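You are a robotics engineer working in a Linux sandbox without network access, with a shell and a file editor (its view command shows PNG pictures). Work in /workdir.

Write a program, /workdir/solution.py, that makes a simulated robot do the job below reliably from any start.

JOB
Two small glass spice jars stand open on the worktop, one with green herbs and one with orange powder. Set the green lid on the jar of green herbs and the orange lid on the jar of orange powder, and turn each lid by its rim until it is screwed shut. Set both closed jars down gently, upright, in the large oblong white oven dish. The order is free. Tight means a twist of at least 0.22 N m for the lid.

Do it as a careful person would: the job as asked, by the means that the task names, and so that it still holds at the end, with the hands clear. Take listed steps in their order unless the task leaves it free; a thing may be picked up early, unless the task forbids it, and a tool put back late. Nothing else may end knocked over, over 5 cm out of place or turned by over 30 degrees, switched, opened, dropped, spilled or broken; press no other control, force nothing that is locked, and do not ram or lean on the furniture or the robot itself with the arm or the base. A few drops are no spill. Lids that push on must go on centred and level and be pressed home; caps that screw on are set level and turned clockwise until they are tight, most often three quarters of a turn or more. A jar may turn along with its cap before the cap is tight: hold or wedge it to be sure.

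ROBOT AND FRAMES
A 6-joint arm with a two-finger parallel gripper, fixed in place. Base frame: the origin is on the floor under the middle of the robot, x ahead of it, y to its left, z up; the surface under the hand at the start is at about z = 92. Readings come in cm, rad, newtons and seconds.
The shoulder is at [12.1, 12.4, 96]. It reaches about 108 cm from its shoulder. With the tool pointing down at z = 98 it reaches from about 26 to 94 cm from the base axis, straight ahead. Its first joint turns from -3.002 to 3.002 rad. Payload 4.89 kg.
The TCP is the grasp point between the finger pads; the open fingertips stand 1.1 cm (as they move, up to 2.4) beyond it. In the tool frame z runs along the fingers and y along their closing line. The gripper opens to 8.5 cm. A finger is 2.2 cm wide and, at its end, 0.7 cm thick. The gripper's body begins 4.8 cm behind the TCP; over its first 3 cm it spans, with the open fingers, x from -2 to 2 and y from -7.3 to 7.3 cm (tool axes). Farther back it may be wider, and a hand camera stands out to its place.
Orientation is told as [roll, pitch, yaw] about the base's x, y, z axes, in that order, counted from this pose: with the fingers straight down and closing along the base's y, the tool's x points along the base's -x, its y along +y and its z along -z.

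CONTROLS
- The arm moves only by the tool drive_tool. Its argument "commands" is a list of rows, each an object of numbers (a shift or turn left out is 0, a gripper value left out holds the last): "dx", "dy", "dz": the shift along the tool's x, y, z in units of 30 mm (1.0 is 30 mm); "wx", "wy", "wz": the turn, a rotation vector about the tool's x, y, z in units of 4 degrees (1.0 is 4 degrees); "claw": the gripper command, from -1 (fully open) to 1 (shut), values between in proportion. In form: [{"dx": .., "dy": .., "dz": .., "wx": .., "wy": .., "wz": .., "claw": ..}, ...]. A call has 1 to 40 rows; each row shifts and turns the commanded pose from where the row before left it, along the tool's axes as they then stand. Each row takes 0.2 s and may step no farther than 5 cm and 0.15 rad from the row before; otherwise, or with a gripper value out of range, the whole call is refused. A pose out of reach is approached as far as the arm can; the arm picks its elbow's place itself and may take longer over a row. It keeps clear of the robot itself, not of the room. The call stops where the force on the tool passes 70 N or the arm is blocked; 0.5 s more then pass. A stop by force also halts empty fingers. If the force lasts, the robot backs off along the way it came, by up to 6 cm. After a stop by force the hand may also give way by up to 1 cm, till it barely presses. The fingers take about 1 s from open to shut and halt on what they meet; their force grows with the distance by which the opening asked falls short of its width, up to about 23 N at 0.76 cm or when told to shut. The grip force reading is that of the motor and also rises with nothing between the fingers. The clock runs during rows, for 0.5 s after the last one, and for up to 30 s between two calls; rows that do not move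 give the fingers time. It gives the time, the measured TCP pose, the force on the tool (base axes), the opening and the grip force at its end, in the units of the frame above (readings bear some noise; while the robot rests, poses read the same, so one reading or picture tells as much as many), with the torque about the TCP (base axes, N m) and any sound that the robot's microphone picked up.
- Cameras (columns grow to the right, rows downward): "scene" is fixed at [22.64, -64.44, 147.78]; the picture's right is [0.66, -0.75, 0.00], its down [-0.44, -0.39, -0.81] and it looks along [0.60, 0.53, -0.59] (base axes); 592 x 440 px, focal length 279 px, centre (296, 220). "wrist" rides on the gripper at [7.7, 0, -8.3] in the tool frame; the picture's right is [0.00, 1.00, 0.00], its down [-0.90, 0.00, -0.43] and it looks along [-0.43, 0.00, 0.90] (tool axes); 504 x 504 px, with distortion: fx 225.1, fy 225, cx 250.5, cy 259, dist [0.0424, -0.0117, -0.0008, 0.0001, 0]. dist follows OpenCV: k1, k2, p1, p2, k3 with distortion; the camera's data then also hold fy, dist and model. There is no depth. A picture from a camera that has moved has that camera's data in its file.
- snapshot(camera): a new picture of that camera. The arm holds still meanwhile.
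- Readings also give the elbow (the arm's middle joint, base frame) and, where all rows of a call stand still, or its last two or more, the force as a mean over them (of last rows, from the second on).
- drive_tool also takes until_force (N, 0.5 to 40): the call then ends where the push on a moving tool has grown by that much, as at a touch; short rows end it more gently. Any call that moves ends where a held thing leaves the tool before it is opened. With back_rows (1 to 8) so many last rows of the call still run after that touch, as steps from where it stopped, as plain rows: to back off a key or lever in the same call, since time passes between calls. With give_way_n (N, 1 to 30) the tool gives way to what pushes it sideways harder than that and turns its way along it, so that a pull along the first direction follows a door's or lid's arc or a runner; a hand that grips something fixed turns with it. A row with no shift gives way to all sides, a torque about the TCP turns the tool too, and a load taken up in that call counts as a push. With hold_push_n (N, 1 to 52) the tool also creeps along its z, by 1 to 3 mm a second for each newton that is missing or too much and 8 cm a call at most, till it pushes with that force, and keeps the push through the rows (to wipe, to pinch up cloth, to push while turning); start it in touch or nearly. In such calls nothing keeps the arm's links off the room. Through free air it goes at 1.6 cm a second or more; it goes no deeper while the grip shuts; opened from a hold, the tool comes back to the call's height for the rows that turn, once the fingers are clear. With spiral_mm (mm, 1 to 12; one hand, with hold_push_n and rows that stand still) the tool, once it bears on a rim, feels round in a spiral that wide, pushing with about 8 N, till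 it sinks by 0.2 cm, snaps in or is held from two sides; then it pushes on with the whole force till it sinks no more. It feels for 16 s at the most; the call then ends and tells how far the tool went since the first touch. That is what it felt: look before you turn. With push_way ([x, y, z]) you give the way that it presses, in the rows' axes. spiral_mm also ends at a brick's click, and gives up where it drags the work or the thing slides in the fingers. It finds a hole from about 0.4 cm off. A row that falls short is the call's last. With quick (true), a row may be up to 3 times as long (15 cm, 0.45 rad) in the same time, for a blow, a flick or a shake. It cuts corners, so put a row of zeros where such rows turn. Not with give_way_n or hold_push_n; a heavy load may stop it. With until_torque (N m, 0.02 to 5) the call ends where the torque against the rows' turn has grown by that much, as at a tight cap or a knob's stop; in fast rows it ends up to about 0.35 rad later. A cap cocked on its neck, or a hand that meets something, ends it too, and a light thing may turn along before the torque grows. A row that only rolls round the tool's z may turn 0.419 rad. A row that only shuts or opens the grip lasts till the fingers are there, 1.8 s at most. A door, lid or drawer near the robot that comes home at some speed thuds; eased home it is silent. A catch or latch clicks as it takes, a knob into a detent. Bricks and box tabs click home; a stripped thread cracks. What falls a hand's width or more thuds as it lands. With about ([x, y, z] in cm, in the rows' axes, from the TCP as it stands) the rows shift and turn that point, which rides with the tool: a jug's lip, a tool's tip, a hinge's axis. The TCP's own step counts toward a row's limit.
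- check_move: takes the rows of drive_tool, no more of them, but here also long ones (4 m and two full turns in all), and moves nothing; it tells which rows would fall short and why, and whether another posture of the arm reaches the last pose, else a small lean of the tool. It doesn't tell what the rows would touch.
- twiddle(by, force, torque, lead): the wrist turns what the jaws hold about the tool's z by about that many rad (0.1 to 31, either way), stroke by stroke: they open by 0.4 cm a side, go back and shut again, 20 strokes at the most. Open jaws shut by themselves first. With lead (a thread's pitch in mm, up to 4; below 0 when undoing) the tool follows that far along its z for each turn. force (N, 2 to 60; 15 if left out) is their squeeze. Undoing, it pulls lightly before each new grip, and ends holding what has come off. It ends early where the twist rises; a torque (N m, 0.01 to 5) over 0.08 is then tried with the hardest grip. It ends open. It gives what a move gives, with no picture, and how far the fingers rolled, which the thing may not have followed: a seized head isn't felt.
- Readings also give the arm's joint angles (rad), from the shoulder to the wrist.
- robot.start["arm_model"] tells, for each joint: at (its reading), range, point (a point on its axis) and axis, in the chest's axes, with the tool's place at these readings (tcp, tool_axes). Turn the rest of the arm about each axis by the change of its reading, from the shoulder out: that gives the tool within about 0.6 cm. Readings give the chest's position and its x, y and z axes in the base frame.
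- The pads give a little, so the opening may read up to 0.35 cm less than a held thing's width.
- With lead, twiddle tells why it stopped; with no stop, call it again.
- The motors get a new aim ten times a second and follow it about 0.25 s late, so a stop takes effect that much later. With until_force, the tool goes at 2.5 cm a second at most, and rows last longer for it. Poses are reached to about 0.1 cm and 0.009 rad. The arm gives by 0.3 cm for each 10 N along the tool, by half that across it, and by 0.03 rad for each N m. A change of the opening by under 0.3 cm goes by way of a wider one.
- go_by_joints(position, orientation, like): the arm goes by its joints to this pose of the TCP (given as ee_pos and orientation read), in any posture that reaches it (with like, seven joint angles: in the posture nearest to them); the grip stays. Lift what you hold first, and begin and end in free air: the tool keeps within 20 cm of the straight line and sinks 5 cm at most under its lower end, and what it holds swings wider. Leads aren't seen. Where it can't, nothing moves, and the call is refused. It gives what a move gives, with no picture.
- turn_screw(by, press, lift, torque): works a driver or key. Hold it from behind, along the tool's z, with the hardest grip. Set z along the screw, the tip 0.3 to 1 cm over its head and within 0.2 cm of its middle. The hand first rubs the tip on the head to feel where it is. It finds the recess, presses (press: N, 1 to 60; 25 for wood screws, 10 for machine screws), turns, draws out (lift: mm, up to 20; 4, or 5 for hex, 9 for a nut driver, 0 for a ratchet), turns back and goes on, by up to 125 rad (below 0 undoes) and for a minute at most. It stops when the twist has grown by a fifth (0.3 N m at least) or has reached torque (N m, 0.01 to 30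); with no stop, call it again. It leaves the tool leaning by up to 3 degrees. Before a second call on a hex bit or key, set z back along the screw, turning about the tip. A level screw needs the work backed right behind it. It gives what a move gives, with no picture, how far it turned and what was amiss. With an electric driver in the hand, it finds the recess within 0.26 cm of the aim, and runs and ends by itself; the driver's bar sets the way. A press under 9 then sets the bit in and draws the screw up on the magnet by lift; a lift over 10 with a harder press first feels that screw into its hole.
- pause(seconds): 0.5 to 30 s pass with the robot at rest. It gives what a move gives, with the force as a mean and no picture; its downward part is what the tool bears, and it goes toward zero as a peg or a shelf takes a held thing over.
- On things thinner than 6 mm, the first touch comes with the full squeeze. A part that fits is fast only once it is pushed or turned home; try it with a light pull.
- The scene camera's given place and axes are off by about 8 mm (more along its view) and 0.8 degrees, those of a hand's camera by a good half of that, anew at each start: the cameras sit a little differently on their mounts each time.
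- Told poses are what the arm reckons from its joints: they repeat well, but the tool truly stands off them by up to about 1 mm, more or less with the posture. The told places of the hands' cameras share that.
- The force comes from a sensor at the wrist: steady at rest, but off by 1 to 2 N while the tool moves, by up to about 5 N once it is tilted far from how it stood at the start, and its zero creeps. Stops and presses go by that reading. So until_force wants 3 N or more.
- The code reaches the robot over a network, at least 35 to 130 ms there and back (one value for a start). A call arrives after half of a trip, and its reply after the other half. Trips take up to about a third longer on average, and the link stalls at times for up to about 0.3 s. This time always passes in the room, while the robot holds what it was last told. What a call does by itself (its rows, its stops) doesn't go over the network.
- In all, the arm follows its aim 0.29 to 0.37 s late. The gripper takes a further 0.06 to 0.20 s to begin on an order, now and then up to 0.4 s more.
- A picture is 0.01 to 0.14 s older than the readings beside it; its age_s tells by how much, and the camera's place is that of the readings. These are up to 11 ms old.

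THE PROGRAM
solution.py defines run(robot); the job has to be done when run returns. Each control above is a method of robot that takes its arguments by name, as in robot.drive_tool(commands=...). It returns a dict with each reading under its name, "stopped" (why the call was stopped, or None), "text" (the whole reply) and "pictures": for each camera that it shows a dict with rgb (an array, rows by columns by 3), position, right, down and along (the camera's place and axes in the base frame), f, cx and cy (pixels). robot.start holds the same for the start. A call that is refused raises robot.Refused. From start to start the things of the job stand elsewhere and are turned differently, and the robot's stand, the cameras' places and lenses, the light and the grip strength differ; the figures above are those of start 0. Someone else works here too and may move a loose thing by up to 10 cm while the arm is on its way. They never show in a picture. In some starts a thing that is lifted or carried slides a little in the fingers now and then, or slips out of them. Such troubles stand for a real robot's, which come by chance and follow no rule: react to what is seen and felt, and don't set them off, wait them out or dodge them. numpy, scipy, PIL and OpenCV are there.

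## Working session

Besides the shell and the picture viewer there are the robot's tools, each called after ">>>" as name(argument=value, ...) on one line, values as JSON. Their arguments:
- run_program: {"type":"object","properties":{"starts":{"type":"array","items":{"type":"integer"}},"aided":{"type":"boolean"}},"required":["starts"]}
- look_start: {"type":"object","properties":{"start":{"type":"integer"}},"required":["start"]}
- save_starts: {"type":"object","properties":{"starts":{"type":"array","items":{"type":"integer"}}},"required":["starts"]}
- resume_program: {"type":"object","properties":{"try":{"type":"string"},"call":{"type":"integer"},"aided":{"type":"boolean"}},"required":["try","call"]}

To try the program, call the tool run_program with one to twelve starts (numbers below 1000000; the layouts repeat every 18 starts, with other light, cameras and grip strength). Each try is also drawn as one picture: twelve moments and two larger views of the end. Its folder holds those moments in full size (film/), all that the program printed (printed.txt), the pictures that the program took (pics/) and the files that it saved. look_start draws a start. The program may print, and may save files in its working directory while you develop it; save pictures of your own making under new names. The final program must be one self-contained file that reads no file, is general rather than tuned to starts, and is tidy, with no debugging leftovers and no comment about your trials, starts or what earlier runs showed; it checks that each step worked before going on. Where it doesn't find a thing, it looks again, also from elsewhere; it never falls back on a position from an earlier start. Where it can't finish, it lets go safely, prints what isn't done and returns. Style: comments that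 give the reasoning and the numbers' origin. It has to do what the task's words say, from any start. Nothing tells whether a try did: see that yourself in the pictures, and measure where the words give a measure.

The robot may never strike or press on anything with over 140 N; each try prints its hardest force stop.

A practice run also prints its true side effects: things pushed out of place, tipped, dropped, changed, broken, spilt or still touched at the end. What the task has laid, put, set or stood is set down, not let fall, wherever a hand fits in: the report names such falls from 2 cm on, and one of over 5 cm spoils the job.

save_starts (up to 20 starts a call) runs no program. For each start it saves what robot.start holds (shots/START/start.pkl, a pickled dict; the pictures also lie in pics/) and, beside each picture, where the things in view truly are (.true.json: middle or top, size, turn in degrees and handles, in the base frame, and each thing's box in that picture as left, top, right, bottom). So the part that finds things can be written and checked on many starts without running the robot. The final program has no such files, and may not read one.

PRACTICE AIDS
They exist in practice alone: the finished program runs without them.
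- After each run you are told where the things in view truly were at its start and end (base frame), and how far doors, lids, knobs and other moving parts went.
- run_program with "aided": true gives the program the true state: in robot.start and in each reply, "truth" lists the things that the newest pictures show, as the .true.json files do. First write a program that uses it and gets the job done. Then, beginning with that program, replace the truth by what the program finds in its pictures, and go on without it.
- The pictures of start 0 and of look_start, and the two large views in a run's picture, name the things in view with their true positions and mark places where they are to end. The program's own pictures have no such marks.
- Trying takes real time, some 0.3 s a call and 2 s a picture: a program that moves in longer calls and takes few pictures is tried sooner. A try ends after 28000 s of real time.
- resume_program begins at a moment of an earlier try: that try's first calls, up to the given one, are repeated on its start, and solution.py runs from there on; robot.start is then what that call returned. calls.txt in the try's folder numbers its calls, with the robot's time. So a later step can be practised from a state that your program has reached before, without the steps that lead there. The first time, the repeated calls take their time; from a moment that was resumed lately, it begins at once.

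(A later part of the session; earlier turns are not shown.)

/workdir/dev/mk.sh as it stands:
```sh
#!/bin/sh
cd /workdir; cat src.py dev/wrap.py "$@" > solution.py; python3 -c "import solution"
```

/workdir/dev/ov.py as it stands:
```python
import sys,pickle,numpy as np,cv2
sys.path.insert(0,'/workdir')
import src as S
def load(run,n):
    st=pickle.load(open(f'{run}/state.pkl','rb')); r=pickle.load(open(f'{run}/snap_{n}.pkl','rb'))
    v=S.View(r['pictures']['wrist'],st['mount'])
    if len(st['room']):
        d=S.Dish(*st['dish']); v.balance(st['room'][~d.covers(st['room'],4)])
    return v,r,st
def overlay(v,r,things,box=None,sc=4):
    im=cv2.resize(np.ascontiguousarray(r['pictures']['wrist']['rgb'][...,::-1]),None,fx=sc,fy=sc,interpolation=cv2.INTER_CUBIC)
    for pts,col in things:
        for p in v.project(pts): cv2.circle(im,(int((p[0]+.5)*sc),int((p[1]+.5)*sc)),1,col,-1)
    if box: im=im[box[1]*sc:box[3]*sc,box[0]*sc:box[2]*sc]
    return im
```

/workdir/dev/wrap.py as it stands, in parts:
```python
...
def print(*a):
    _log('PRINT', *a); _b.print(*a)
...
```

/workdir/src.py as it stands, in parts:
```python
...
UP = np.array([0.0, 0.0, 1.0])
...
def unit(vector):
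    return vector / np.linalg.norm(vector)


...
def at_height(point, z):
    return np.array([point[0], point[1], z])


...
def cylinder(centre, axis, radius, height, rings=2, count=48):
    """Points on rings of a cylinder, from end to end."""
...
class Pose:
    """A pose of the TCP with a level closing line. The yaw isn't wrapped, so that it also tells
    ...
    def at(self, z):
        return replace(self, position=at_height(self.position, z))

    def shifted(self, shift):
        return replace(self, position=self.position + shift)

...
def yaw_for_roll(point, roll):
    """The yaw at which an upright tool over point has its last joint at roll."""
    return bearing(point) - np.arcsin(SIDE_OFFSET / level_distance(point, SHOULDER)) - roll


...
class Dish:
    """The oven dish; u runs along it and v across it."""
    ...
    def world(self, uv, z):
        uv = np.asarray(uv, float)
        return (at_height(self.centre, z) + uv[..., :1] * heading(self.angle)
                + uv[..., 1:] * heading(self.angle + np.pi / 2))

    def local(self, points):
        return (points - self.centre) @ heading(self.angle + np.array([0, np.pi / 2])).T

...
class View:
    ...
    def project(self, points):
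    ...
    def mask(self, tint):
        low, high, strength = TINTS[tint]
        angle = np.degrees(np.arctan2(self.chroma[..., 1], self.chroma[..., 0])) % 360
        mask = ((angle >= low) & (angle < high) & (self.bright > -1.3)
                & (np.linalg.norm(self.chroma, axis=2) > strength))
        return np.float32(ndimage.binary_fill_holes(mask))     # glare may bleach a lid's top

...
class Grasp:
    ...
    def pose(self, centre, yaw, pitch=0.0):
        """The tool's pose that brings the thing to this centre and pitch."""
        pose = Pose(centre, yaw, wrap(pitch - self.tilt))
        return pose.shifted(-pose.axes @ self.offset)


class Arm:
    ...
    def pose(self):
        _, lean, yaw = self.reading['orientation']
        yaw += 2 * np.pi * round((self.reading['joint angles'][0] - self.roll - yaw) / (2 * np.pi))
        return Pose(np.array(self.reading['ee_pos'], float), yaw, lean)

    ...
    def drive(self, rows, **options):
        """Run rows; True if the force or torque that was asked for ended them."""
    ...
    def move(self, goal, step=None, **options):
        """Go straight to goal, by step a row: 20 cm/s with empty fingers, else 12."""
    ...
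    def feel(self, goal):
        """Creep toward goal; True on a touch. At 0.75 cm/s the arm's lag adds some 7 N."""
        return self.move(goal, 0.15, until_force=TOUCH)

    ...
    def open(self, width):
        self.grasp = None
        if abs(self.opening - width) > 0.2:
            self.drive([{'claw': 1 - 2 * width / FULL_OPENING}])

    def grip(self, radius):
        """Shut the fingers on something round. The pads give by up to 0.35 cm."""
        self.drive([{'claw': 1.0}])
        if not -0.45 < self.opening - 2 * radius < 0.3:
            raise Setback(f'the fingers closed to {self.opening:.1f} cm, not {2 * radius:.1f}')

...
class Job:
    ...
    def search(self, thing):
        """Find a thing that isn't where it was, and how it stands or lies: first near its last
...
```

```bash
cd /workdir && python3 - <<'E'
import sys; sys.path.insert(0,'dev')
from ov import *
out=[]
for n,c,t in ((13,(69.36,2.97,105.6),'orange lid'),(14,(75.03,-2.32,101.8),'orange lid'),(16,(75.19,-2.35,101.5),'orange lid'),(20,(60.14,-40.75,110.14),'orange lid')):
    v,r,st=load('runs/015_start36',n)
    p=np.int32(v.project(np.array([c]))[0]); box=(p[0]-65,p[1]-85,p[0]+65,p[1]+65)
    im=overlay(v,r,[(S.cylinder(np.array(c),S.UP,1.9,1.8),(255,0,0))],box,3)
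    m=cv2.resize(np.uint8(v.mask(t)*255),None,fx=3,fy=3)[box[1]*3:box[3]*3,box[0]*3:box[2]*3]
    out.append(np.vstack([im,cv2.cvtColor(m,8)]))
print(st['mount'])
cv2.imwrite('dev/o.png',np.hstack(out))
E
grep -n "" runs/015_start36/calls.txt | sed -n '79,83p' | cut -c1-150; cut -c1-200 runs/015_start36/log.txt | sed -n '151,400p' | grep -A3 "twist\|release_lid\|> seat\|fit_lid" | grep -v "plan_\|set_upright\|snap\|pinpoint" | cut -c1-185| head -70
```

```text
[-0.06463239 -0.00265791  0.08683825 -0.00276096  0.00584743 -0.0036248 ]
79:79 142.7 s drive_tool
80:80 144.0 s drive_tool
81:81 145.1 s drive_tool
82:82 148.7 s drive_tool
83:83 148.9 s snapshot
     = fit_lid [V21] green lid [91.92 -9.91 92.9 ] [0. 0. 1.] a2 -> [[91.96 -9.87 92.9 ],[0. 0. 1.],0.47]
   #103 4 t 185.1 89.25 -9.44 107.45 o -0.002 0.005 1.534 F -0.2 -0.6 -0.5 M 0.08 -0.05 0.01 op 6.32 0.0 j6 -1.806  l 91.9 -9.9 92.9 -45.0 0
--
    = fit_lid [V22] green lid [91.96 -9.78 92.9 ] [0. 0. 1.] a2 -> [[91.96 -9.92 92.9 ],[0. 0. 1.],0.82]
   #106 6 until_f=6.00 t 192.4 91.93 -9.85 94.42 o -0.003 -0.003 1.527 F 0.2 -0.5 0.1 M 0.08 0.01 0.0 op 6.32 0.1 j6 -1.798  l 91.9 -9.9 92.9 -45.0 0
   #107 1 t 193.9 91.94 -9.85 94.43 o -0.003 -0.003 1.527 F -0.1 -0.5 -0.5 M 0.08 -0.03 0.01 op 3.88 22.3 j6 -1.798  l 92.0 -9.9 92.9 -45.0 0
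--
  > seat <jar of green herbs [ 81.13 -14.29  97.  ] ax[0. 0. 1.]>
   > find <jar of green herbs [ 81.13 -14.29  97.  ] ax[0. 0. 1.]> 2.24
    #109 5 t 197.0 89.25 -9.5 107.22 o 0.0 0.005 1.527 F 0.0 -0.3 -1.4 M 0.05 0.0 0.0 op 3.88 21.5 j6 -1.799  l 89.3 -9.5 105.7 -45.0 1
    #110 6 t 199.0 76.18 -8.55 107.15 o -0.005 -0.004 2.239 F 0.5 -1.0 -0.9 M 0.16 0.06 0.0 op 3.88 21.5 j6 -2.553  l 76.2 -8.5 105.6 -4.0 0
--
    = fit_lid [V23] green lid [ 76.19  -8.56 105.62] [ 0. -0.  1.] a2 -> [[ 76.24  -8.52 105.37],[ 0. -0.  1.],0.98]
   #112 4 t 200.7 81.45 -13.99 107.18 o 0.004 -0.002 2.238 F -0.3 -0.3 -0.6 M 0.04 -0.07 -0.01 op 3.88 22.2 j6 -2.597  s 81.4 -14.1 97.0 -74.0 0 l 81.5 -14.0 105.6 -4.0 0
   #113 2 until_f=6.00 t 201.8 81.45 -13.97 106.64 o 0.004 -0.001 2.239 F 0.2 -0.4 -0.4 M 0.08 0.02 0.0 op 3.88 22.1 j6 -2.597  s 81.4 -14.1 97.0 -74.0 0 l 81.5 -14.0 105.1 -4.0 0
--
  > release_lid <jar of green herbs [ 81.48 -13.97  97.  ] ax[0. 0. 1.]>
   #131 1 t 232.3 81.38 -14.13 103.32 o -0.004 -0.002 2.232 F 0.3 -0.7 -0.5 M 0.11 0.02 0.01 op 5.49 0.0 j6 -2.594  s 81.4 -14.2 97.0 -75.0 0 l 81.4 -14.2 101.7 -4.0 0
   = fit_lid [V24] green lid [ 81.44 -14.11 101.8 ] [0. 0. 1.] a2 -> [[ 81.79 -14.25 101.8 ],[0. 0. 1.],1.35]
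 > run_down <jar of green herbs [ 81.44 -14.11  97.2 ] ax[0. 0. 1.]>
  > grip_lid <jar of green herbs [ 81.44 -14.11  97.2 ] ax[0. 0. 1.]> 2.24
   #133 1 t 233.5 81.37 -14.14 103.41 o -0.004 -0.002 2.241 F -0.4 -0.5 -1.0 M 0.08 -0.06 -0.01 op 5.49 0.0 j6 -2.602  s 81.4 -14.2 97.0 -75.0 0 l 81.4 -14.2 101.7 -4.0 0
--
 > twist 0.26
  #137 4 hold_pu=25.56 t 244.8 81.38 -14.14 103.08 o 0.01 0.003 -2.149 F -1.1 0.6 25.2 M 0.22 0.16 -0.01 op 3.88 21.4 j6 1.787  s 81.5 -14.2 97.0 -74.0 0 l 81.5 -14.2 101.5 105.0 0
  #138 10 hold_pu=25.56 until_t=0.26 t 248.8 81.43 -14.23 103.07 o 0.012 0.003 -2.67 F -2.9 0.1 25.8 M 0.02 0.1 0.11 op 3.88 22.0 j6 2.311  s 81.5 -14.3 97.0 -102.0 0 l 81.5 -14.3 101.5
 < twist False
 #139 4 hold_pu=2.00 t 250.3 81.45 -14.24 103.09 o 0.009 0.002 -2.676 F 0.6 -1.1 2.1 M 0.09 -0.1 0.01 op 3.88 21.7 j6 2.314  s 81.5 -14.3 97.0 -103.0 0 l 81.5 -14.3 101.5 75.0 0
 #140 1 t 251.7 81.4 -14.1 102.99 o 0.009 0.002 -2.676 F -0.2 -1.1 -0.4 M 0.15 -0.04 0.0 op 5.49 0.1 j6 2.316  s 81.5 -14.3 97.0 -103.0 0 l 81.5 -14.3 101.5 75.0 0
 #141 1 t 253.0 81.4 -14.1 102.99 o 0.009 0.002 -2.676 F -0.4 -1.0 -0.4 M 0.15 -0.08 0.01 op 6.67 0.0 j6 2.316  s 81.5 -14.3 97.0 -103.0 0 l 81.5 -14.3 101.5 75.0 0
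--
     = fit_lid [V25] green lid [ 81.48 -14.15 101.5 ] [0. 0. 1.] a2 -> [[ 81.51 -14.2  101.5 ],[0. 0. 1.],0.45]
   #145 2 t 257.7 81.51 -14.3 107.22 o -0.002 -0.004 -2.758 F -0.8 -0.3 -0.2 M 0.04 -0.11 -0.01 op 6.67 0.2 j6 2.396  s 81.5 -14.3 97.0 -103.0 0 l 81.5 -14.3 101.5 75.0 0
--
    = fit_lid [V26] green lid [ 81.51 -14.2  101.5 ] [0. 0. 1.] a2 -> [[ 81.74 -14.11 101.5 ],[0. 0. 1.],0.56]
   #148 14 until_f=6.00 t 262.8 81.49 -14.2 99.15 o -0.007 0.002 -2.767 F 0.3 0.1 0.1 M 0.0 0.03 0.0 op 6.67 0.0 j6 2.403  s 81.5 -14.3 97.0 -103.0 0 l 81.5 -14.3 101.5 75.0 0
   #149 1 t 265.0 81.5 -14.21 99.17 o -0.007 0.004 -2.767 F 0.2 -0.4 0.1 M 0.07 0.02 0.0 op 4.28 21.4 j6 2.403  s 81.4 -14.2 97.0 -103.0 0 l 81.4 -14.2 101.5 75.0 0
--
     = fit_lid [V27] green lid [ 72.37 -31.4  101.5 ] [-0. -0.  1.] a2 -> [[ 72.44 -31.37 101.5 ],[0. 0. 1.],0.44]
   #160 2 t 285.3 72.39 -31.35 107.27 o 0.002 0.002 -0.33 F 0.1 -0.7 -0.3 M 0.1 0.03 0.02 op 6.32 0.0 j6 -0.295  s 72.4 -31.4 97.0 -71.0 0 l 72.4 -31.4 101.5 106.0 0
   #161 3 until_f=6.00 t 286.8 72.5 -31.38 105.84 o 0.0 -0.004 -0.338 F -0.7 -0.7 -0.5 M 0.09 -0.12 0.01 op 6.35 0.1 j6 -0.286  s 72.4 -31.4 97.0 -71.0 0 l 72.4 -31.4 101.5 106.0 0
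--
  > twist 0.26 [-0.03 -0.04  0.  ]
   #167 4 hold_pu=25.56 t 299.0 71.6 -32.59 103.27 o -0.005 -0.003 -0.328 F 0.9 2.1 22.5 M 0.16 0.12 -0.02 op 3.88 21.6 j6 -0.316  s 71.6 -32.6 97.0 -71.0 0 l 71.6 -32.6 101.5 106.0 0
   #168 10 hold_pu=25.56 until_t=0.26 t 302.0 71.7 -32.76 103.23 o 0.005 -0.009 -0.569 F -1.0 0.5 0.8 M -0.01 -0.04 0.0 op 3.88 21.0 j6 -0.08 STOP6: torque grew by  s 71.7 -32.8 97.0 -8
  < twist True
 #169 1 t 303.6 71.68 -32.74 103.22 o 0.006 -0.011 -0.567 F -0.3 0.4 -0.2 M -0.05 -0.06 0.01 op 6.67 0.1 j6 -0.08  s 71.7 -32.8 97.0 -81.0 0 l 71.7 -32.8 101.5 94.0 0
 #170 1 t 304.5 71.69 -32.7 107.17 o 0.004 -0.011 -0.567 F 0.2 -0.7 -1.4 M 0.09 0.02 0.01 op 6.67 0.0 j6 -0.08  s 71.7 -32.8 97.0 -81.0 0 l 71.7 -32.8 101.5 94.0 0
 > stow <jar of green herbs [ 71.7  -32.76  97.2 ] ax[-0. -0.  1.]>
--
     = fit_lid [V28] green lid [ 71.7  -32.76 101.5 ] [-0. -0.  1.] a2 -> [[ 71.79 -32.7  101.5 ],[0. 0. 1.],0.42]
   #173 2 t 309.3 71.77 -32.65 107.13 o -0.005 0.0 0.958 F 0.6 -0.4 -0.2 M 0.05 0.09 0.01 op 6.67 0.1 j6 -1.604  s 71.7 -32.8 97.0 -81.0 0 l 71.7 -32.8 101.5 94.0 0
--
    = fit_lid [V29] green lid [ 71.79 -32.7  101.5 ] [-0. -0.  1.] a2 -> [[ 71.64 -32.92 101.5 ],[0. 0. 1.],0.26]
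   #176 14 until_f=6.00 t 314.4 71.75 -32.63 99.03 o -0.004 0.002 0.958 F -0.2 -0.3 -0.1 M 0.06 -0.03 0.01 op 6.67 0.1 j6 -1.602  s 71.7 -32.8 97.0 -81.0 0 l 71.7 -32.8 101.5 94.0 0
   #177 1 t 316.5 71.75 -32.64 99.04 o -0.006 0.002 0.953 F 0.0 -0.7 0.1 M 0.1 -0.03 0.0 op 4.15 21.8 j6 -1.597  s 71.7 -32.8 97.0 -80.0 0 l 71.7 -32.8 101.5 94.0 0
--
  = fit_lid [V30] green lid [ 68.56 -46.28 109.95] [0. 0. 1.] a2 -> [[ 68.58 -46.33 109.66],[0. 0. 1.],1.93]
  = fit_lid [V30] green lid [ 68.56 -46.28 109.95] [0. 0. 1.] a3 -> [[ 68.39 -46.4  109.77],[0. 0. 1.],1.02]
  > put a15
   #182 1 t 322.6 68.68 -46.09 107.52 o -0.004 -0.007 0.394 F 0.2 -0.4 -2.0 M 0.07 0.01 0.01 op 4.15 21.4 j6 -1.203  s 68.6 -46.2 105.5 -112.0 1 l 68.6 -46.2 110.0 62.0 1
--
   = fit_lid [V31,V32,V33] orange lid [ 60.12 -40.64 100.75] [0. 0. 1.] a3 0.50 -> [[ 60.16 -40.62 101.52],[ 0.06 -0.07  1.  ],0.35]
  < locate True
  > locate [V31,V32,V33] <jar of green herbs [ 68.41 -46.22  97.8 ] ax[0. 0. 1.]>
   = fit_lid [V31,V32,V33] green lid [ 68.6  -46.13 100.9 ] [0. 0. 1.] a3 0.50 -> [[ 68.52 -46.06 101.7 ],[ 0.03 -0.    1.  ],0.41]
  < locate True
 PRINT The jar of orange powder is done.
 PRINT The jar of green herbs is done.
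```

View /workdir/dev/o.png

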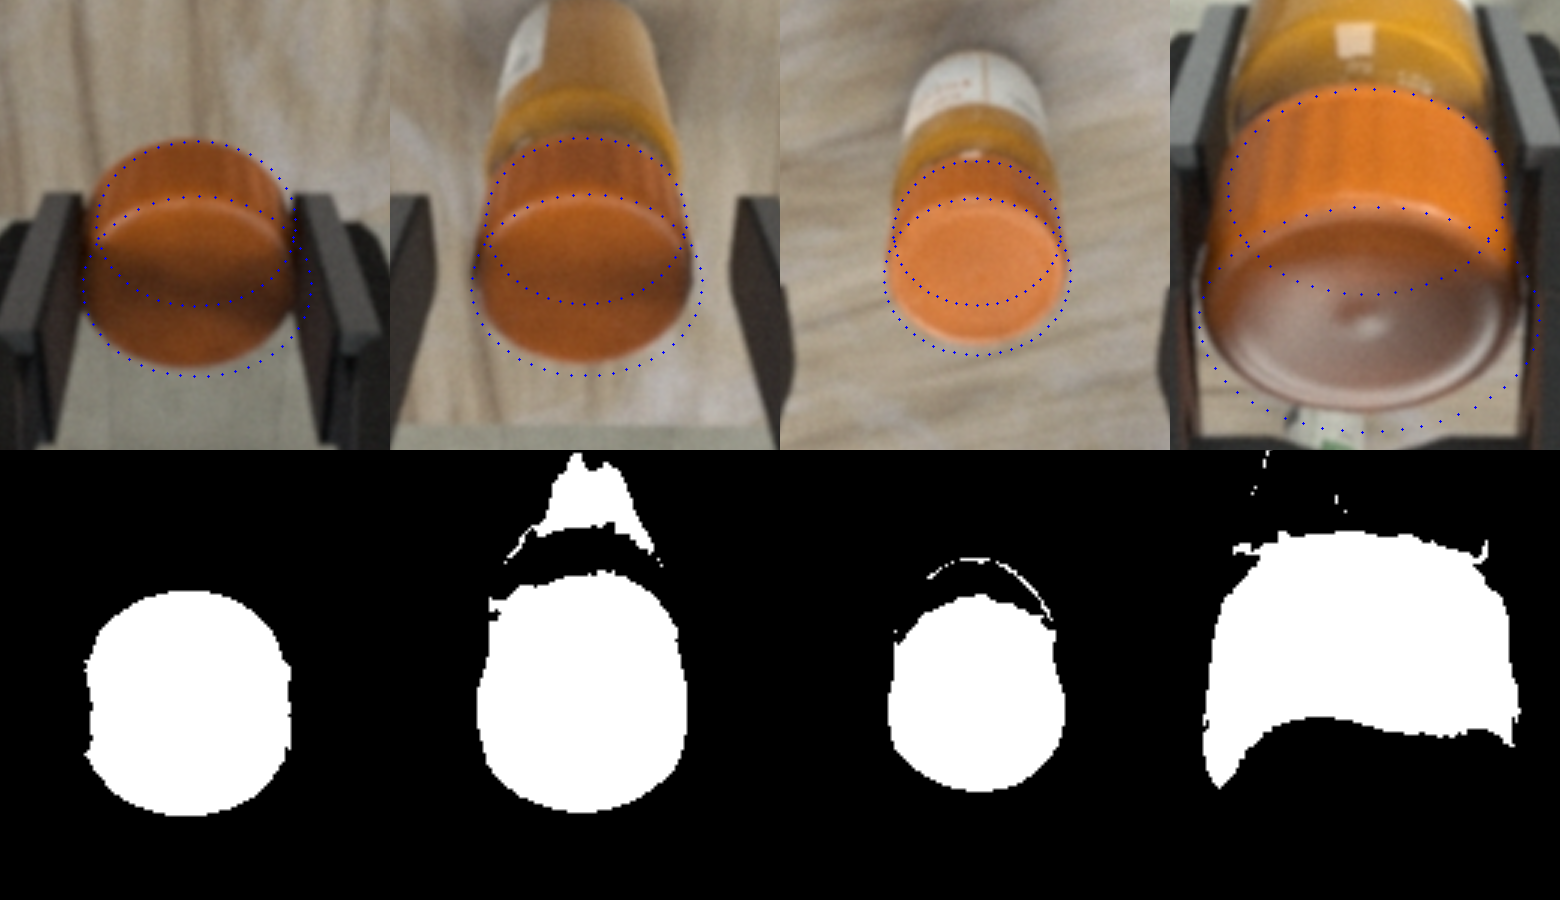

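```bash
cd /workdir && cat > dev/x1.py <<'E'

def _rel(a):
    t = {x['name'][0]: x for x in a.reading['truth'] if x['name'] in ('lid', 'spice jar') and np.hypot(*(np.array(x['centre'][:2]) - a.pose.position[:2])) < 3}
    return (t['l']['yaw'] - t['s']['yaw']) % 360 if len(t) == 2 else None
def _probe(a, xy):
    a.open(2.8); a.move(Pose(np.array([*xy, 105.5]), a.pose.yaw)); a.feel(a.pose.at(103.5))
    a.drive([{}] * 5, hold_push_n=45)
    out = []
    for i in range(16):
        a.drive([{'wz': 0.35}, {}, {}], hold_push_n=45)
        out.append(f"{np.degrees(a.roll):.1f}/{_rel(a)}/{a.reading['moment'][2]:.2f}")
    _b.print('probe', *out)
def _run(robot):
    a = Arm(robot); _probe(a, (71.53, -32.6))
E
sh dev/mk.sh dev/x1.py
```

```text
(no output)
```

>>> resume_program(try="015_start36", call=81, aided=true)

```text
start 36: the program ran to its end; ended at 173 s after 20 calls; force stops 0; side effects: spice jar/cap is still touched; picture: runs/016_start36/film.png
truly, at the start (base frame, cm): spice jar middle [81.4, -14.1, 97.0], turned -74.0 degrees; spice jar middle [75.0, -2.4, 97.0], turned -159.0 degrees; oven dish middle [64.3, -43.6, 95.0], turned 147.0 degrees
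truly, at the end (base frame, cm): spice jar middle [81.4, -14.1, 97.0], turned -74.0 degrees; spice jar middle [71.6, -32.6, 97.0], turned 143.0 degrees; oven dish middle [64.3, -43.6, 95.0], turned 147.0 degrees; lid middle [71.6, -32.6, 101.4], turned -96.0 degrees; lid middle [91.9, -9.9, 92.9], turned -45.0 degrees; sweet pepper tuna can ring pull middle [91.6, -60.4, 100.4], turned to -0.0 degrees (shut 0.0, open 95.0); measuring jug middle [105.5, -33.2, 98.3], turned -51.0 degrees; sweet pepper tuna can lid middle [92.4, -60.7, 100.2], turned -51.0 degrees; ring-pull sweet pepper tuna can middle [92.4, -60.7, 98.4], turned -51.0 degrees; ring-pull hot pepper tuna can middle [92.4, -60.7, 94.1], turned -47.0 degrees; unsalted corn tuna can ring pull middle [98.0, -64.6, 96.1], turned to -0.0 degrees (shut 0.0, open 95.0); unsalted corn tuna can lid middle [98.8, -64.9, 95.9], turned -49.0 degrees; ring-pull unsalted corn tuna can middle [98.8, -64.9, 94.1], turned -49.0 degrees; grey bowl middle [108.4, -54.7, 94.8], turned -45.0 degrees
truly, parts that move: sweet pepper tuna can ring pull turns from 0 (shut) to 95 (open) degrees: -0 at the start, -0 to -0 on the way, -0 at the end; cutlery drawer slides from 0 (shut) to 400 (open) mm: 0 at the start, 0 to 0 on the way, 0 at the end; unsalted corn tuna can ring pull turns from 0 (shut) to 95 (open) degrees: -0 at the start, -0 to -0 on the way, -0 at the end
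probe 1.9/125.0/0.13 3.2/125.0/0.09 4.6/124.0/0.12 6.0/124.0/0.10 7.4/124.0/0.11 8.7/123.0/0.15 10.1/123.0/0.12 11.6/122.0/0.10 13.0/123.0/0.15 14.5/122.0/0.15 16.0/122.0/0.10 17.2/122.0/0.10 18.7/122.0/0.10 20.1/122.0/0.11 21.3/122.0/0.11 22.8/121.0/0.11
```

```bash
cd /workdir && cat > dev/x1.py <<'E'

def _rel(a):
    t = {x['name'][0]: x for x in a.reading['truth'] if x['name'] in ('lid', 'spice jar') and np.hypot(*(np.array(x['centre'][:2]) - a.pose.position[:2])) < 3}
    return ((t['l']['yaw'] - t['s']['yaw']) % 360, t['s']['yaw']) if len(t) == 2 else None
def _probe(a, xy, ts=(.12, .16, .2, .22, .24, .28, .32, .36)):
    a.open(5.5); a.move(a.pose.at(105.5))
    a.open(2.8); a.move(Pose(np.array([*xy, 105.5]), a.pose.yaw + 3)); a.feel(a.pose.at(103.5))
    out = []
    for t in ts:
        a.drive([{}] * 8, hold_push_n=52); r = a.roll; m = a.reading['moment'][2]
        s = a.drive([{'wz': 0.1}] * 40, hold_push_n=52, until_torque=t)
        a.drive([{}])
        _b.print(t, s, f"m0 {m:.2f} roll {np.degrees(a.roll - r):.1f}", _rel(a))
def _run(robot):
    a = Arm(robot); _probe(a, (75.07, -2.35))
E
sh dev/mk.sh dev/x1.py
```

```text
(no output)
```

>>> resume_program(try="015_start36", call=45, aided=true)

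```text
start 36: the program ran to its end; ended at 203 s after 29 calls; force stops 0; side effects: spice jar/cap is still touched; picture: runs/017_start36/film.png
truly, at the start (base frame, cm): spice jar middle [81.4, -14.1, 97.0], turned -74.0 degrees; spice jar middle [75.0, -2.4, 97.0], turned -159.0 degrees; oven dish middle [64.3, -43.6, 95.0], turned 147.0 degrees
truly, at the end (base frame, cm): spice jar middle [81.4, -14.1, 97.0], turned -74.0 degrees; spice jar middle [76.1, -1.8, 97.0], turned 112.0 degrees; oven dish middle [64.3, -43.6, 95.0], turned 147.0 degrees; lid middle [76.2, -1.8, 101.5], turned -121.0 degrees; lid middle [91.9, -9.9, 92.9], turned -45.0 degrees; measuring jug middle [105.5, -33.2, 98.3], turned -51.0 degrees
truly, parts that move: sweet pepper tuna can ring pull turns from 0 (shut) to 95 (open) degrees: -0 at the start, -0 to -0 on the way, -0 at the end; cutlery drawer slides from 0 (shut) to 400 (open) mm: 0 at the start, 0 to 0 on the way, 0 at the end
0.12 True m0 0.00 roll 0.4 (130.0, -168.0)
0.16 True m0 -0.01 roll 2.0 (130.0, -170.0)
0.2 True m0 -0.03 roll 11.6 (131.0, 178.0)
0.22 False m0 -0.05 roll 14.7 (129.0, 167.0)
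0.24 False m0 0.05 roll 15.9 (129.0, 153.0)
0.28 False m0 0.07 roll 16.0 (129.0, 139.0)
0.32 False m0 0.09 roll 16.2 (128.0, 125.0)
0.36 False m0 0.08 roll 15.8 (127.0, 112.0)
```

```bash
cd /workdir && cut -c1-200 runs/017_start36/log.txt | tail -26 | grep -v "^ #[0-9]* 1 t"; cut -c1-200 runs/016_start36/log.txt | tail -18 | head -8; grep -h "^tight\|^push\|^turn" runs/006_start4/log.txt | cut -c1-200 | head -20
```

```text
 #4 26 t 92.1 75.13 -2.38 105.43 o 0.002 0.004 0.841 F 0.0 -0.1 -0.4 M 0.01 0.0 0.0 op 2.85 0.1 j6 -1.07  s 75.1 -2.4 97.0 -168.0 0 l 75.1 -2.4 101.5 -37.0 0
 #5 13 until_f=4.00 t 94.2 75.12 -2.37 104.71 o 0.002 0.003 0.84 F 0.1 -0.2 0.7 M 0.04 -0.02 0.0 op 2.85 0.0 j6 -1.068 STOP8: force on tool c s 75.1 -2.4 97.0 -168.0 0 l 75.1 -2.4 101.5 -37.0 0
 #6 8 hold_pu=52.00 t 96.6 75.08 -2.33 104.57 o -0.016 -0.004 0.84 F -4.7 1.7 51.2 M 0.02 0.16 0.0 op 3.25 10.4 j6 -1.066  s 75.2 -2.4 97.0 -168.0 1 l 75.2 -2.4 101.4 -37.0 1
 #7 40 hold_pu=52.00 until_t=0.12 t 97.9 75.16 -2.31 104.75 o -0.014 -0.005 0.832 F -2.2 -0.1 4.7 M 0.06 0.07 -0.01 op 2.73 1.2 j6 -1.059 STOP4: torque grew by  s 75.2 -2.4 97.0 -168.0 0 l 75.2 -2.4 1
 #9 8 hold_pu=52.00 t 101.8 75.15 -2.33 104.54 o -0.028 -0.009 0.831 F -6.6 2.3 51.8 M 0.0 0.37 -0.01 op 3.44 14.1 j6 -1.058  s 75.3 -2.4 97.0 -168.0 1 l 75.3 -2.5 101.5 -38.0 1
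 #10 40 hold_pu=52.00 until_t=0.16 t 104.4 75.28 -2.32 104.81 o -0.028 -0.01 0.796 F -2.5 -0.2 6.2 M 0.19 0.14 0.01 op 2.57 1.5 j6 -1.021 STOP8: torque grew by  s 75.4 -2.4 97.0 -170.0 1 l 75.4 -2.4 1
 #12 8 hold_pu=52.00 t 107.7 75.29 -2.33 104.5 o -0.045 -0.014 0.796 F -7.2 3.2 51.8 M -0.1 0.28 -0.03 op 3.63 17.2 j6 -1.019  s 75.4 -2.5 97.0 -170.0 1 l 75.5 -2.6 101.5 -40.0 1
 #13 40 hold_pu=52.00 until_t=0.20 t 118.4 75.53 -2.3 104.74 o -0.051 -0.028 0.593 F -2.0 0.1 8.4 M 0.17 0.15 -0.02 op 2.76 1.4 j6 -0.815 STOP31: torque grew by s 75.7 -2.5 97.0 178.0 0 l 75.7 -2.5 10
 #15 8 hold_pu=52.00 t 122.3 75.67 -2.46 104.37 o -0.084 -0.03 0.591 F -5.1 -0.7 49.8 M -0.65 0.02 -0.05 op 3.91 16.7 j6 -0.808  s 75.9 -2.8 97.1 178.0 4 l 76.1 -3.0 101.5 -51.0 4
 #16 40 hold_pu=52.00 until_t=0.22 t 137.9 75.99 -2.63 99.7 o -0.023 -0.051 0.321 F -4.0 -0.4 53.4 M 0.84 0.5 0.07 op 8.8 0.0 j6 -0.552  s 75.6 -2.3 97.0 167.0 2 l 75.6 -2.2 101.5 -64.0 2
 #18 8 hold_pu=52.00 t 141.1 76.04 -2.57 99.71 o -0.023 -0.051 0.32 F -4.5 -0.5 52.9 M 0.84 0.49 0.05 op 8.8 0.0 j6 -0.55  s 75.6 -2.3 97.0 167.0 2 l 75.6 -2.1 101.5 -64.0 3
 #19 40 hold_pu=52.00 until_t=0.24 t 154.3 75.99 -2.61 99.7 o -0.007 -0.063 0.04 F -5.3 -0.6 52.1 M 0.94 0.31 0.08 op 8.77 0.1 j6 -0.272  s 75.6 -2.2 97.0 153.0 2 l 75.7 -2.0 101.5 -78.0 3
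 #21 8 hold_pu=52.00 t 157.6 76.0 -2.62 99.7 o -0.007 -0.063 0.04 F -5.1 -0.9 51.7 M 0.95 0.24 0.07 op 8.77 0.0 j6 -0.272  s 75.6 -2.2 97.0 153.0 2 l 75.7 -2.0 101.5 -78.0 2
 #22 40 hold_pu=52.00 until_t=0.28 t 170.7 75.96 -2.45 99.67 o 0.017 -0.075 -0.239 F -6.0 1.7 51.6 M 0.93 0.08 0.13 op 8.77 0.1 j6 0.005  s 75.6 -2.0 97.0 139.0 2 l 75.8 -1.9 101.5 -92.0 3
 #24 8 hold_pu=52.00 t 173.9 75.98 -2.48 99.67 o 0.018 -0.075 -0.241 F -5.8 1.4 51.7 M 0.95 0.08 0.09 op 8.77 0.1 j6 0.007  s 75.7 -2.0 97.0 139.0 2 l 75.8 -1.9 101.5 -92.0 2
 #25 40 hold_pu=52.00 until_t=0.32 t 187.1 76.04 -2.38 99.65 o 0.037 -0.072 -0.52 F -4.9 2.8 51.0 M 1.02 -0.15 0.1 op 8.77 0.0 j6 0.29  s 75.8 -1.9 97.0 125.0 2 l 76.0 -1.8 101.5 -107.0 2
 #27 8 hold_pu=52.00 t 190.4 76.04 -2.42 99.64 o 0.037 -0.072 -0.521 F -5.3 3.6 53.2 M 0.94 -0.16 0.08 op 8.77 0.1 j6 0.288  s 75.9 -1.9 97.0 125.0 2 l 76.0 -1.8 101.5 -107.0 2
 #28 40 hold_pu=52.00 until_t=0.36 t 201.9 76.11 -2.4 99.59 o 0.056 -0.066 -0.794 F -3.6 6.5 52.4 M 0.74 -0.34 0.11 op 8.77 0.0 j6 0.564  s 76.1 -1.8 97.0 112.0 2 l 76.2 -1.8 101.5 -121.0 2
 #3 13 until_f=4.00 t 150.0 71.57 -32.62 104.72 o 0.003 -0.002 -0.662 F 0.1 -0.4 0.8 M 0.05 -0.01 0.0 op 2.85 0.1 j6 0.016 STOP8: force on tool c s 71.5 -32.6 97.0 161.0 0 l 71.5 -32.6 101.5 -74.0 0
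 #4 5 hold_pu=45.00 t 151.8 71.52 -32.65 104.6 o 0.007 -0.014 -0.661 F -2.4 1.1 43.0 M 0.29 0.06 0.0 op 3.13 7.8 j6 0.014  s 71.5 -32.6 97.0 161.0 0 l 71.5 -32.6 101.4 -74.0 0
 #5 3 hold_pu=45.00 t 153.2 71.55 -32.62 104.6 o 0.002 -0.014 -0.679 F -1.2 2.0 44.6 M 0.33 0.17 0.13 op 3.16 8.4 j6 0.033  s 71.5 -32.6 97.0 160.0 0 l 71.5 -32.6 101.4 -75.0 0
 #6 3 hold_pu=45.00 t 154.5 71.55 -32.64 104.59 o 0.005 -0.01 -0.703 F -1.8 0.7 45.4 M 0.32 0.08 0.09 op 3.16 7.8 j6 0.056  s 71.5 -32.6 97.0 159.0 0 l 71.5 -32.6 101.4 -76.0 0
 #7 3 hold_pu=45.00 t 155.8 71.56 -32.63 104.6 o 0.002 -0.016 -0.726 F -1.5 1.5 45.1 M 0.39 0.13 0.12 op 3.16 8.2 j6 0.08  s 71.5 -32.6 97.0 158.0 0 l 71.5 -32.6 101.4 -78.0 0
 #8 3 hold_pu=45.00 t 157.2 71.56 -32.66 104.6 o 0.005 -0.011 -0.752 F -2.2 0.6 43.6 M 0.32 0.0 0.1 op 3.13 8.0 j6 0.105  s 71.5 -32.6 97.0 157.0 0 l 71.6 -32.6 101.4 -79.0 0
 #9 3 hold_pu=45.00 t 158.5 71.57 -32.64 104.59 o 0.004 -0.014 -0.775 F -1.4 1.2 45.0 M 0.44 0.14 0.11 op 3.16 8.2 j6 0.129  s 71.6 -32.6 97.0 156.0 0 l 71.6 -32.6 101.4 -80.0 0
 #10 3 hold_pu=45.00 t 159.9 71.56 -32.66 104.59 o 0.005 -0.014 -0.799 F -2.7 1.2 45.0 M 0.46 0.02 0.15 op 3.16 8.5 j6 0.152  s 71.6 -32.6 97.0 155.0 0 l 71.6 -32.6 101.4 -82.0 0
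push 54.6 [68.21, -5.24, 103.17] [-0.001, -0.004, 2.444] F [-2.0, 0.4, 20.7] Mz -0.01 op 3.91 28.7 j6 -2.744  [('s', 68.2, -5.2, 97.0, -79.0, 0), ('l', 68.2, -5.2, 101.7, -50.0, 0)]
turn 60.1 [68.21, -5.23, 102.9] [-0.002, -0.003, -1.868] F [0.1, 0.8, 1.3] Mz -0.01 op 3.91 28.5 j6 1.567 ['stopped in row 17: the torque grew by the amount asked; the commanded pose is now the measur
push30 66.5 [68.19, -5.27, 102.83] [-0.009, 0.004, 0.227] F [-2.1, 2.0, 22.6] Mz -0.01 op 3.88 28.9 j6 -0.524  [('s', 68.2, -5.2, 97.0, -76.0, 0), ('l', 68.2, -5.3, 101.5, 63.0, 0)]
tight 67.8 [68.3, -5.42, 102.79] [-0.009, -0.005, -0.08] F [0.7, -0.4, 30.1] Mz 0.16 op 3.88 28.4 j6 -0.22  [('s', 68.4, -5.4, 97.0, -90.0, 0), ('l', 68.3, -5.4, 101.5, 46.0, 0)]
tight 69.1 [68.23, -5.45, 102.79] [-0.009, -0.007, -0.398] F [-0.9, -2.8, 28.5] Mz 0.13 op 3.88 28.4 j6 0.099  [('s', 68.3, -5.5, 97.0, -107.0, 0), ('l', 68.3, -5.5, 101.5, 28.0, 0)]
push36 70.2 [68.25, -5.44, 102.79] [-0.011, -0.007, -0.403] F [-2.6, -2.7, 34.6] Mz 0.02 op 3.88 29.0 j6 0.105  [('s', 68.3, -5.5, 97.0, -107.0, 0), ('l', 68.3, -5.4, 101.5, 27.0, 0)]
tight 71.6 [68.28, -5.37, 102.76] [0.002, -0.016, -0.703] F [-1.6, -0.2, 35.8] Mz 0.25 op 3.88 28.9 j6 0.403  [('s', 68.3, -5.4, 97.0, -121.0, 0), ('l', 68.3, -5.4, 101.4, 10.0, 0)]
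tight 72.9 [68.38, -5.33, 102.75] [0.005, -0.016, -1.018] F [0.9, -0.1, 36.2] Mz 0.25 op 3.88 28.7 j6 0.719  [('s', 68.4, -5.4, 97.0, -139.0, 0), ('l', 68.4, -5.4, 101.4, -8.0, 0)]
push42 74.0 [68.38, -5.34, 102.74] [0.007, -0.016, -1.026] F [0.3, 0.3, 41.7] Mz 0.03 op 3.88 28.8 j6 0.726  [('s', 68.4, -5.4, 97.0, -139.0, 0), ('l', 68.4, -5.4, 101.4, -8.0, 0)]
tight 75.3 [68.39, -5.4, 102.54] [0.009, -0.016, -1.334] F [0.6, -0.5, 39.3] Mz 0.22 op 3.88 28.8 j6 1.035  [('s', 68.4, -5.4, 97.0, -153.0, 0), ('l', 68.4, -5.4, 101.4, -24.0, 0)]
tight 76.6 [68.32, -5.46, 102.34] [0.014, -0.009, -1.644] F [0.6, -2.9, 39.8] Mz 0.21 op 3.88 28.0 j6 1.344  [('s', 68.3, -5.5, 97.0, -170.0, 0), ('l', 68.3, -5.5, 101.4, -40.0, 0)]
push48 77.8 [68.34, -5.42, 102.05] [0.011, -0.009, -1.654] F [-0.9, -2.3, 41.2] Mz 0.04 op 3.84 28.5 j6 1.354  [('s', 68.3, -5.5, 97.0, -170.0, 0), ('l', 68.3, -5.5, 101.4, -41.0, 0)]
tight 79.1 [68.29, -5.48, 101.66] [0.009, -0.005, -1.96] F [-1.6, -1.3, 43.3] Mz 0.25 op 3.84 28.8 j6 1.66  [('s', 68.2, -5.5, 97.0, 176.0, 0), ('l', 68.2, -5.5, 101.4, -55.0, 0)]
tight 80.4 [68.24, -5.47, 101.65] [0.005, -0.005, -2.271] F [-5.6, -0.3, 47.8] Mz 0.23 op 3.84 28.4 j6 1.97  [('s', 68.2, -5.5, 97.0, 158.0, 0), ('l', 68.2, -5.5, 101.4, -72.0, 0)]
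```

```bash
cd /workdir && python3 - <<'E'
import re
for r in ('006_start0','007_start0','008_start0','009_start0','010_start0','006_start4','006_start5','006_start7','006_start9','006_start14'):
    out=[]
    for l in open(f'runs/{r}/log.txt'):
        m=re.search(r"\('s', [^)]*?, (-?[\d.]+), (\d+)\), \('l', [^)]*?, ([\d.]+), (-?[\d.]+), (\d+)\)",l)
        if m and float(m[3])<102.5:
            F=re.search(r"F \[.*?, .*?, (.*?)\] Mz (\S+) op \S+ (\S+)",l)
            out.append(f"{l.split()[0]}:{(float(m[4])-float(m[1]))%360:.0f}" + (f"(P{float(F[1]):.0f},{F[2]})" if F and 'tight' in l else ''))
    print(r,F[3],*out)
E
```

```text
006_start0 0.1 touch:114 open:114 adj:114 back:114 close:114 push:114 turn:222 open:221 adj:221 back:221 close:221 push30:221 tight:220(P29,0.15) tight:219(P28,0.2) push36:219 tight:218(P24,0.09) tight:218(P34,0.18) push42:219 tight:219(P42,0.22) tight:219(P43,0.22) push48:218 tight:218(P48,0.31) tight:218(P48,0.38) relax:219 open:218 up:218
007_start0 22.6 start:221 touch:221 push:221 tight:221(P25,0.15) tight:221(P24,0.15) tight:221(P24,0.15) relax:222 lift:221 side:221 probe:222 probe:222 probe:221 probe:222 probe:222 probe:221 probe:221
008_start0 22.5 go:221 probeu:221 go:221 probev:221 go:221 probed:221 touch:221 push:221 tight:222(P21,0.13) tight:218(P22,0.2) tight:218(P22,0.18) tight:217(P22,0.2) tight:217(P22,0.12) tight:217(P22,0.17) tight:216(P22,0.09)
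009_start0 22.7 start:221 go:221 go:221 go:221 probe:221 touch:222 push:222 tight:221(P23,0.09) tight:217(P25,0.24) tight:216(P23,0.16) tight:217(P26,0.12) tight:216(P26,0.19) tight:216(P23,0.09) tight:217(P24,0.14) tight:216(P26,0.21)
010_start0 22.6 push:221 tight:221(P22,0.05) tight:221(P24,0.09) tight:221(P22,0.03) tight:221(P22,0.16) tight:220(P23,0.1) tight:220(P21,0.1)
006_start4 0.0 touch:29 open:29 adj:29 back:29 close:29 push:29 turn:140 open:139 adj:139 back:139 close:139 push30:139 tight:136(P30,0.16) tight:135(P28,0.13) push36:134 tight:131(P36,0.25) tight:131(P36,0.25) push42:131 tight:129(P39,0.22) tight:130(P40,0.21) push48:129 tight:129(P43,0.25) tight:130(P48,0.23) relax:129 open:129 up:129
006_start5 0.1 touch:196 open:196 adj:196 back:196 close:196 push:196 turn:304 open:304 adj:304 back:304 close:304 push30:304 tight:301(P29,0.21) tight:301(P30,0.18) push36:302 tight:298(P36,0.22) tight:298(P36,0.19) push42:299 tight:296(P41,0.24) tight:296(P41,0.23) push48:296 tight:296(P39,0.27) tight:296(P42,0.2) relax:296 open:296 up:296
006_start7 0.1 touch:268 open:268 adj:268 back:268 close:268 push:268 turn:16 open:17 adj:17 back:17 close:17 push30:17 tight:14(P30,0.18) tight:13(P30,0.22) push36:13 tight:12(P28,0.19) tight:12(P30,0.19) push42:13 tight:12(P38,0.06) tight:12(P41,0.21) push48:12 tight:13(P46,0.28) tight:13(P48,0.3) relax:12 open:12 up:12
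006_start9 0.0 touch:140 open:140 adj:140 back:140 close:140 push:140 turn:250 open:251 adj:251 back:251 close:251 push30:251 tight:246(P31,0.24) tight:245(P31,0.21) push36:245 tight:242(P37,0.24) tight:242(P35,0.22) push42:242 tight:240(P41,0.22) tight:239(P42,0.32) push48:239 tight:238(P44,0.27) tight:237(P38,0.22) relax:238 open:238 up:238
006_start14 0.1 touch:251 open:251 adj:251 back:251 close:251 push:251 turn:1 open:1 adj:1 back:1 close:1 push30:1 tight:356(P30,0.2) tight:356(P29,0.21) push36:356 tight:353(P37,0.26) tight:353(P37,0.22) push42:352 tight:350(P43,0.29) tight:350(P43,0.26) push48:350 tight:348(P47,0.3) tight:347(P47,0.29) relax:348 open:348 up:348
```

```bash
cd /workdir && cat > dev/x2.py <<'E'

def _rel(a):
    t = {x['name'][0]: x for x in a.reading['truth'] if x['name'] in ('lid', 'spice jar') and np.hypot(*(np.array(x['centre'][:2]) - a.pose.position[:2])) < 4}
    return (int((381 - (t['l']['yaw'] - t['s']['yaw'])) % 360), t['s']['tilt']) if len(t) == 2 else None
_D = Dish(np.array([64.3, -43.6, 0]), np.radians(147))
def _stroke(a, P, deg, rows, creep, tag=''):
    axes, turn = a.pose.axes, Rotation.from_rotvec([0, 0, np.radians(deg)]); c = []
    for _ in range(rows):
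        dx, dy, _z = axes.T @ creep / 3; c.append({'dx': float(dx), 'dy': float(dy), 'wz': deg / 4}); axes = axes @ turn.as_matrix()
    a.drive(c, hold_push_n=P); r = a.reading
    _b.print(tag, _rel(a), 'F', np.array(r['ft_force']), 'Mz', r['moment'][2], 'z', r['ee_pos'][2], 'op', r['opening'])
def _base(robot):
    a = Arm(robot); p = np.array([75.12, -2.38, 103.2]); a.move(Pose(p + 4 * UP, a.pose.yaw)); a.move(Pose(p, a.pose.yaw), 1); a.grip(1.95)
    a.move(a.pose.at(111)); d = unit(_D.world([1, 1], 0) - _D.centre); y = np.arctan2(d[1], d[0]) + np.pi / 2 + np.pi * np.arange(-3, 3) + 0.3
    spot = _D.world([10, 6], 111); y = min(y, key=lambda y: abs(y - yaw_for_roll(spot, -0.5)))
    a.move(Pose(spot, y)); a.move(Pose(at_height(spot, 104.1), y), 1); a.feel(a.pose.shifted(3 * d)); _b.print(_D.local(a.pose.position), _rel(a))
    a.feel(a.pose.shifted(-1 * UP)); _b.print(_rel(a)); return a, d
def _run(robot):
    a, d = _base(robot)
    a.drive([{}] * 4, hold_push_n=26)
    for k in range(6): _stroke(a, 26, 4, 3, 0.05 * d)
E
sh dev/mk.sh dev/x2.py
```

```text
(no output)
```

>>> resume_program(try="015_start36", call=51, aided=true)

```text
start 36: the program ran to its end; ended at 119 s after 15 calls; force stops 0; side effects: spice jar/cap is still touched; picture: runs/018_start36/film.png
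truly, at the start (base frame, cm): spice jar middle [81.4, -14.1, 97.0], turned -74.0 degrees; spice jar middle [75.0, -2.4, 97.0], turned -159.0 degrees; oven dish middle [64.3, -43.6, 95.0], turned 147.0 degrees
truly, at the end (base frame, cm): spice jar middle [50.9, -44.1, 97.8], turned -170.0 degrees; oven dish middle [64.3, -43.6, 95.0], turned 147.0 degrees; lid middle [50.2, -43.9, 102.2], turned -45.0 degrees; sweet pepper tuna can ring pull middle [91.6, -60.4, 100.4], turned to -0.0 degrees (shut 0.0, open 95.0)
truly, parts that move: sweet pepper tuna can ring pull turns from 0 (shut) to 95 (open) degrees: -0 at the start, -0 to -0 on the way, -0 at the end
[11.24  7.22] (252, 1)
(252, 1)
 (253, 1) F [ 7.1  1.  23. ] Mz 0.16 z 103.83 op 3.91
 (254, 3) F [ 5.7 -0.8 24.7] Mz 0.16 z 103.8 op 3.97
 (254, 5) F [ 6.5 -0.6 22.9] Mz 0.24 z 103.76 op 4.0
 (255, 7) F [ 5.8 -0.5 22. ] Mz 0.11 z 103.73 op 4.03
 (255, 8) F [ 4.9 -0.3 24.4] Mz 0.17 z 103.68 op 4.09
 (256, 10) F [ 2.6 -0.9 22.8] Mz 0.15 z 103.62 op 4.09
```

```bash
cd /workdir && cat > dev/x3.py <<'E'

def _base(robot, off=0.4, z=103.5):
    a = Arm(robot); p = np.array([75.12, -2.38, z]); a.move(Pose(p + 4 * UP, a.pose.yaw)); a.move(Pose(p, a.pose.yaw), 1); a.grip(1.95)
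    a.move(a.pose.shifted(UP)); d = unit(_D.world([0, 1], 0) - _D.centre); y = np.arctan2(d[1], d[0]) + np.pi / 2 + np.pi * np.arange(-3, 3) + off
    spot = _D.world([0, -14.5], z + 1); y = min(y, key=lambda y: abs(y - yaw_for_roll(spot, -0.5)))
    a.move(Pose(spot, y)); a.move(Pose(at_height(spot, z + .3), y), 1); a.feel(a.pose.shifted(3 * d))
    a.feel(a.pose.shifted(-1 * UP)); _b.print(_rel(a)); return a, d
def _run(robot):
    a, d = _base(robot)
    a.drive([{}] * 4, hold_push_n=27)
    for k in range(4): _stroke(a, 27, 4, 4, 0.1 * d)
E
sh dev/mk.sh dev/x2.py dev/x3.py
```

```text
(no output)
```

>>> resume_program(try="015_start36", call=51, aided=true)

```text
start 36: the program ran to its end; ended at 118 s after 13 calls; force stops 0; side effects: spice jar/cap is still touched; picture: runs/019_start36/film.png
truly, at the start (base frame, cm): spice jar middle [81.4, -14.1, 97.0], turned -74.0 degrees; spice jar middle [75.0, -2.4, 97.0], turned -159.0 degrees; oven dish middle [64.3, -43.6, 95.0], turned 147.0 degrees
truly, at the end (base frame, cm): spice jar middle [81.4, -14.1, 97.0], turned -74.0 degrees; spice jar middle [71.1, -33.9, 97.0], turned -114.0 degrees; oven dish middle [63.3, -44.5, 95.0], turned 148.0 degrees; lid middle [70.9, -33.9, 101.5], turned 13.0 degrees; sweet pepper tuna can ring pull middle [91.6, -60.4, 100.4], turned to -0.0 degrees (shut 0.0, open 95.0); sweet pepper tuna can lid middle [92.4, -60.7, 100.2], turned -51.0 degrees; ring-pull sweet pepper tuna can middle [92.4, -60.7, 98.4], turned -51.0 degrees; measuring jug middle [105.5, -33.2, 98.3], turned -51.0 degrees; ring-pull hot pepper tuna can middle [92.4, -60.7, 94.1], turned -47.0 degrees; unsalted corn tuna can ring pull middle [98.0, -64.6, 96.1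], turned to -0.0 degrees (shut 0.0, open 95.0); unsalted corn tuna can lid middle [98.8, -64.9, 95.9], turned -49.0 degrees; ring-pull unsalted corn tuna can middle [98.8, -64.9, 94.1], turned -49.0 degrees; grey bowl middle [108.4, -54.7, 94.8], turned -45.0 degrees
truly, parts that move: sweet pepper tuna can ring pull turns from 0 (shut) to 95 (open) degrees: -0 at the start, -0 to -0 on the way, -0 at the end; unsalted corn tuna can ring pull turns from 0 (shut) to 95 (open) degrees: -0 at the start, -0 to -0 on the way, -0 at the end
(252, 1)
 (254, 0) F [ 6.5  5.  25.4] Mz 0.14 z 103.51 op 3.91
 (254, 1) F [ 8.6  4.8 26.4] Mz 0.16 z 103.51 op 3.91
 (254, 2) F [10.2  3.  25.9] Mz 0.09 z 103.52 op 3.91
 (254, 2) F [ 8.5  3.2 25.7] Mz 0.14 z 103.54 op 3.91
```

```bash
cd /workdir && cat > dev/x4.py <<'E'

def _run(robot):
    a, d = _base(robot, 2.0, 103.2)
    a.drive([{}] * 4, hold_push_n=26)
    for k in range(5): _stroke(a, 26, 8, 6, 0.02 * d)
E
sh dev/mk.sh dev/x2.py dev/x3.py dev/x4.py; sed -i 's/yaw_for_roll(spot, -0.5)/yaw_for_roll(spot, -2.0)/' solution.py
```

```text
(no output)
```

>>> resume_program(try="015_start36", call=51, aided=true)

```text
start 36: the program ran to its end; ended at 124 s after 14 calls; force stops 0; side effects: spice jar/cap is still touched; picture: runs/020_start36/film.png
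truly, at the start (base frame, cm): spice jar middle [81.4, -14.1, 97.0], turned -74.0 degrees; spice jar middle [75.0, -2.4, 97.0], turned -159.0 degrees; oven dish middle [64.3, -43.6, 95.0], turned 147.0 degrees
truly, at the end (base frame, cm): spice jar middle [81.4, -14.1, 97.0], turned -74.0 degrees; spice jar middle [71.2, -33.2, 97.0], turned 166.0 degrees; oven dish middle [63.8, -44.0, 95.0], turned 148.0 degrees; lid middle [71.2, -33.2, 101.5], turned -70.0 degrees; sweet pepper tuna can ring pull middle [91.6, -60.4, 100.4], turned to -0.0 degrees (shut 0.0, open 95.0); sweet pepper tuna can lid middle [92.4, -60.7, 100.2], turned -51.0 degrees; ring-pull sweet pepper tuna can middle [92.4, -60.7, 98.4], turned -51.0 degrees; measuring jug middle [105.5, -33.2, 98.3], turned -51.0 degrees; ring-pull hot pepper tuna can middle [92.4, -60.7, 94.1], turned -47.0 degrees; unsalted corn tuna can ring pull middle [98.0, -64.6, 96.1], turned to -0.0 degrees (shut 0.0, open 95.0); unsalted corn tuna can lid middle [98.8, -64.9, 95.9], turned -49.0 degrees; ring-pull unsalted corn tuna can middle [98.8, -64.9, 94.1], turned -49.0 degrees; grey bowl middle [108.4, -54.7, 94.8], turned -45.0 degrees
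truly, parts that move: sweet pepper tuna can ring pull turns from 0 (shut) to 95 (open) degrees: -0 at the start, -0 to -0 on the way, -0 at the end; unsalted corn tuna can ring pull turns from 0 (shut) to 95 (open) degrees: -0 at the start, -0 to -0 on the way, -0 at the end
(253, 0)
 (256, 0) F [ 3.4  1.2 26. ] Mz 0.2 z 103.19 op 3.91
 (257, 0) F [ 4.   0.7 23.3] Mz 0.24 z 103.15 op 3.91
 (257, 0) F [ 5.5  1.3 24.6] Mz 0.23 z 103.13 op 3.91
 (257, 0) F [ 1.8  1.4 25.1] Mz 0.24 z 103.08 op 3.91
 (257, 0) F [ 1.4  0.5 25.1] Mz 0.17 z 103.08 op 3.91
```

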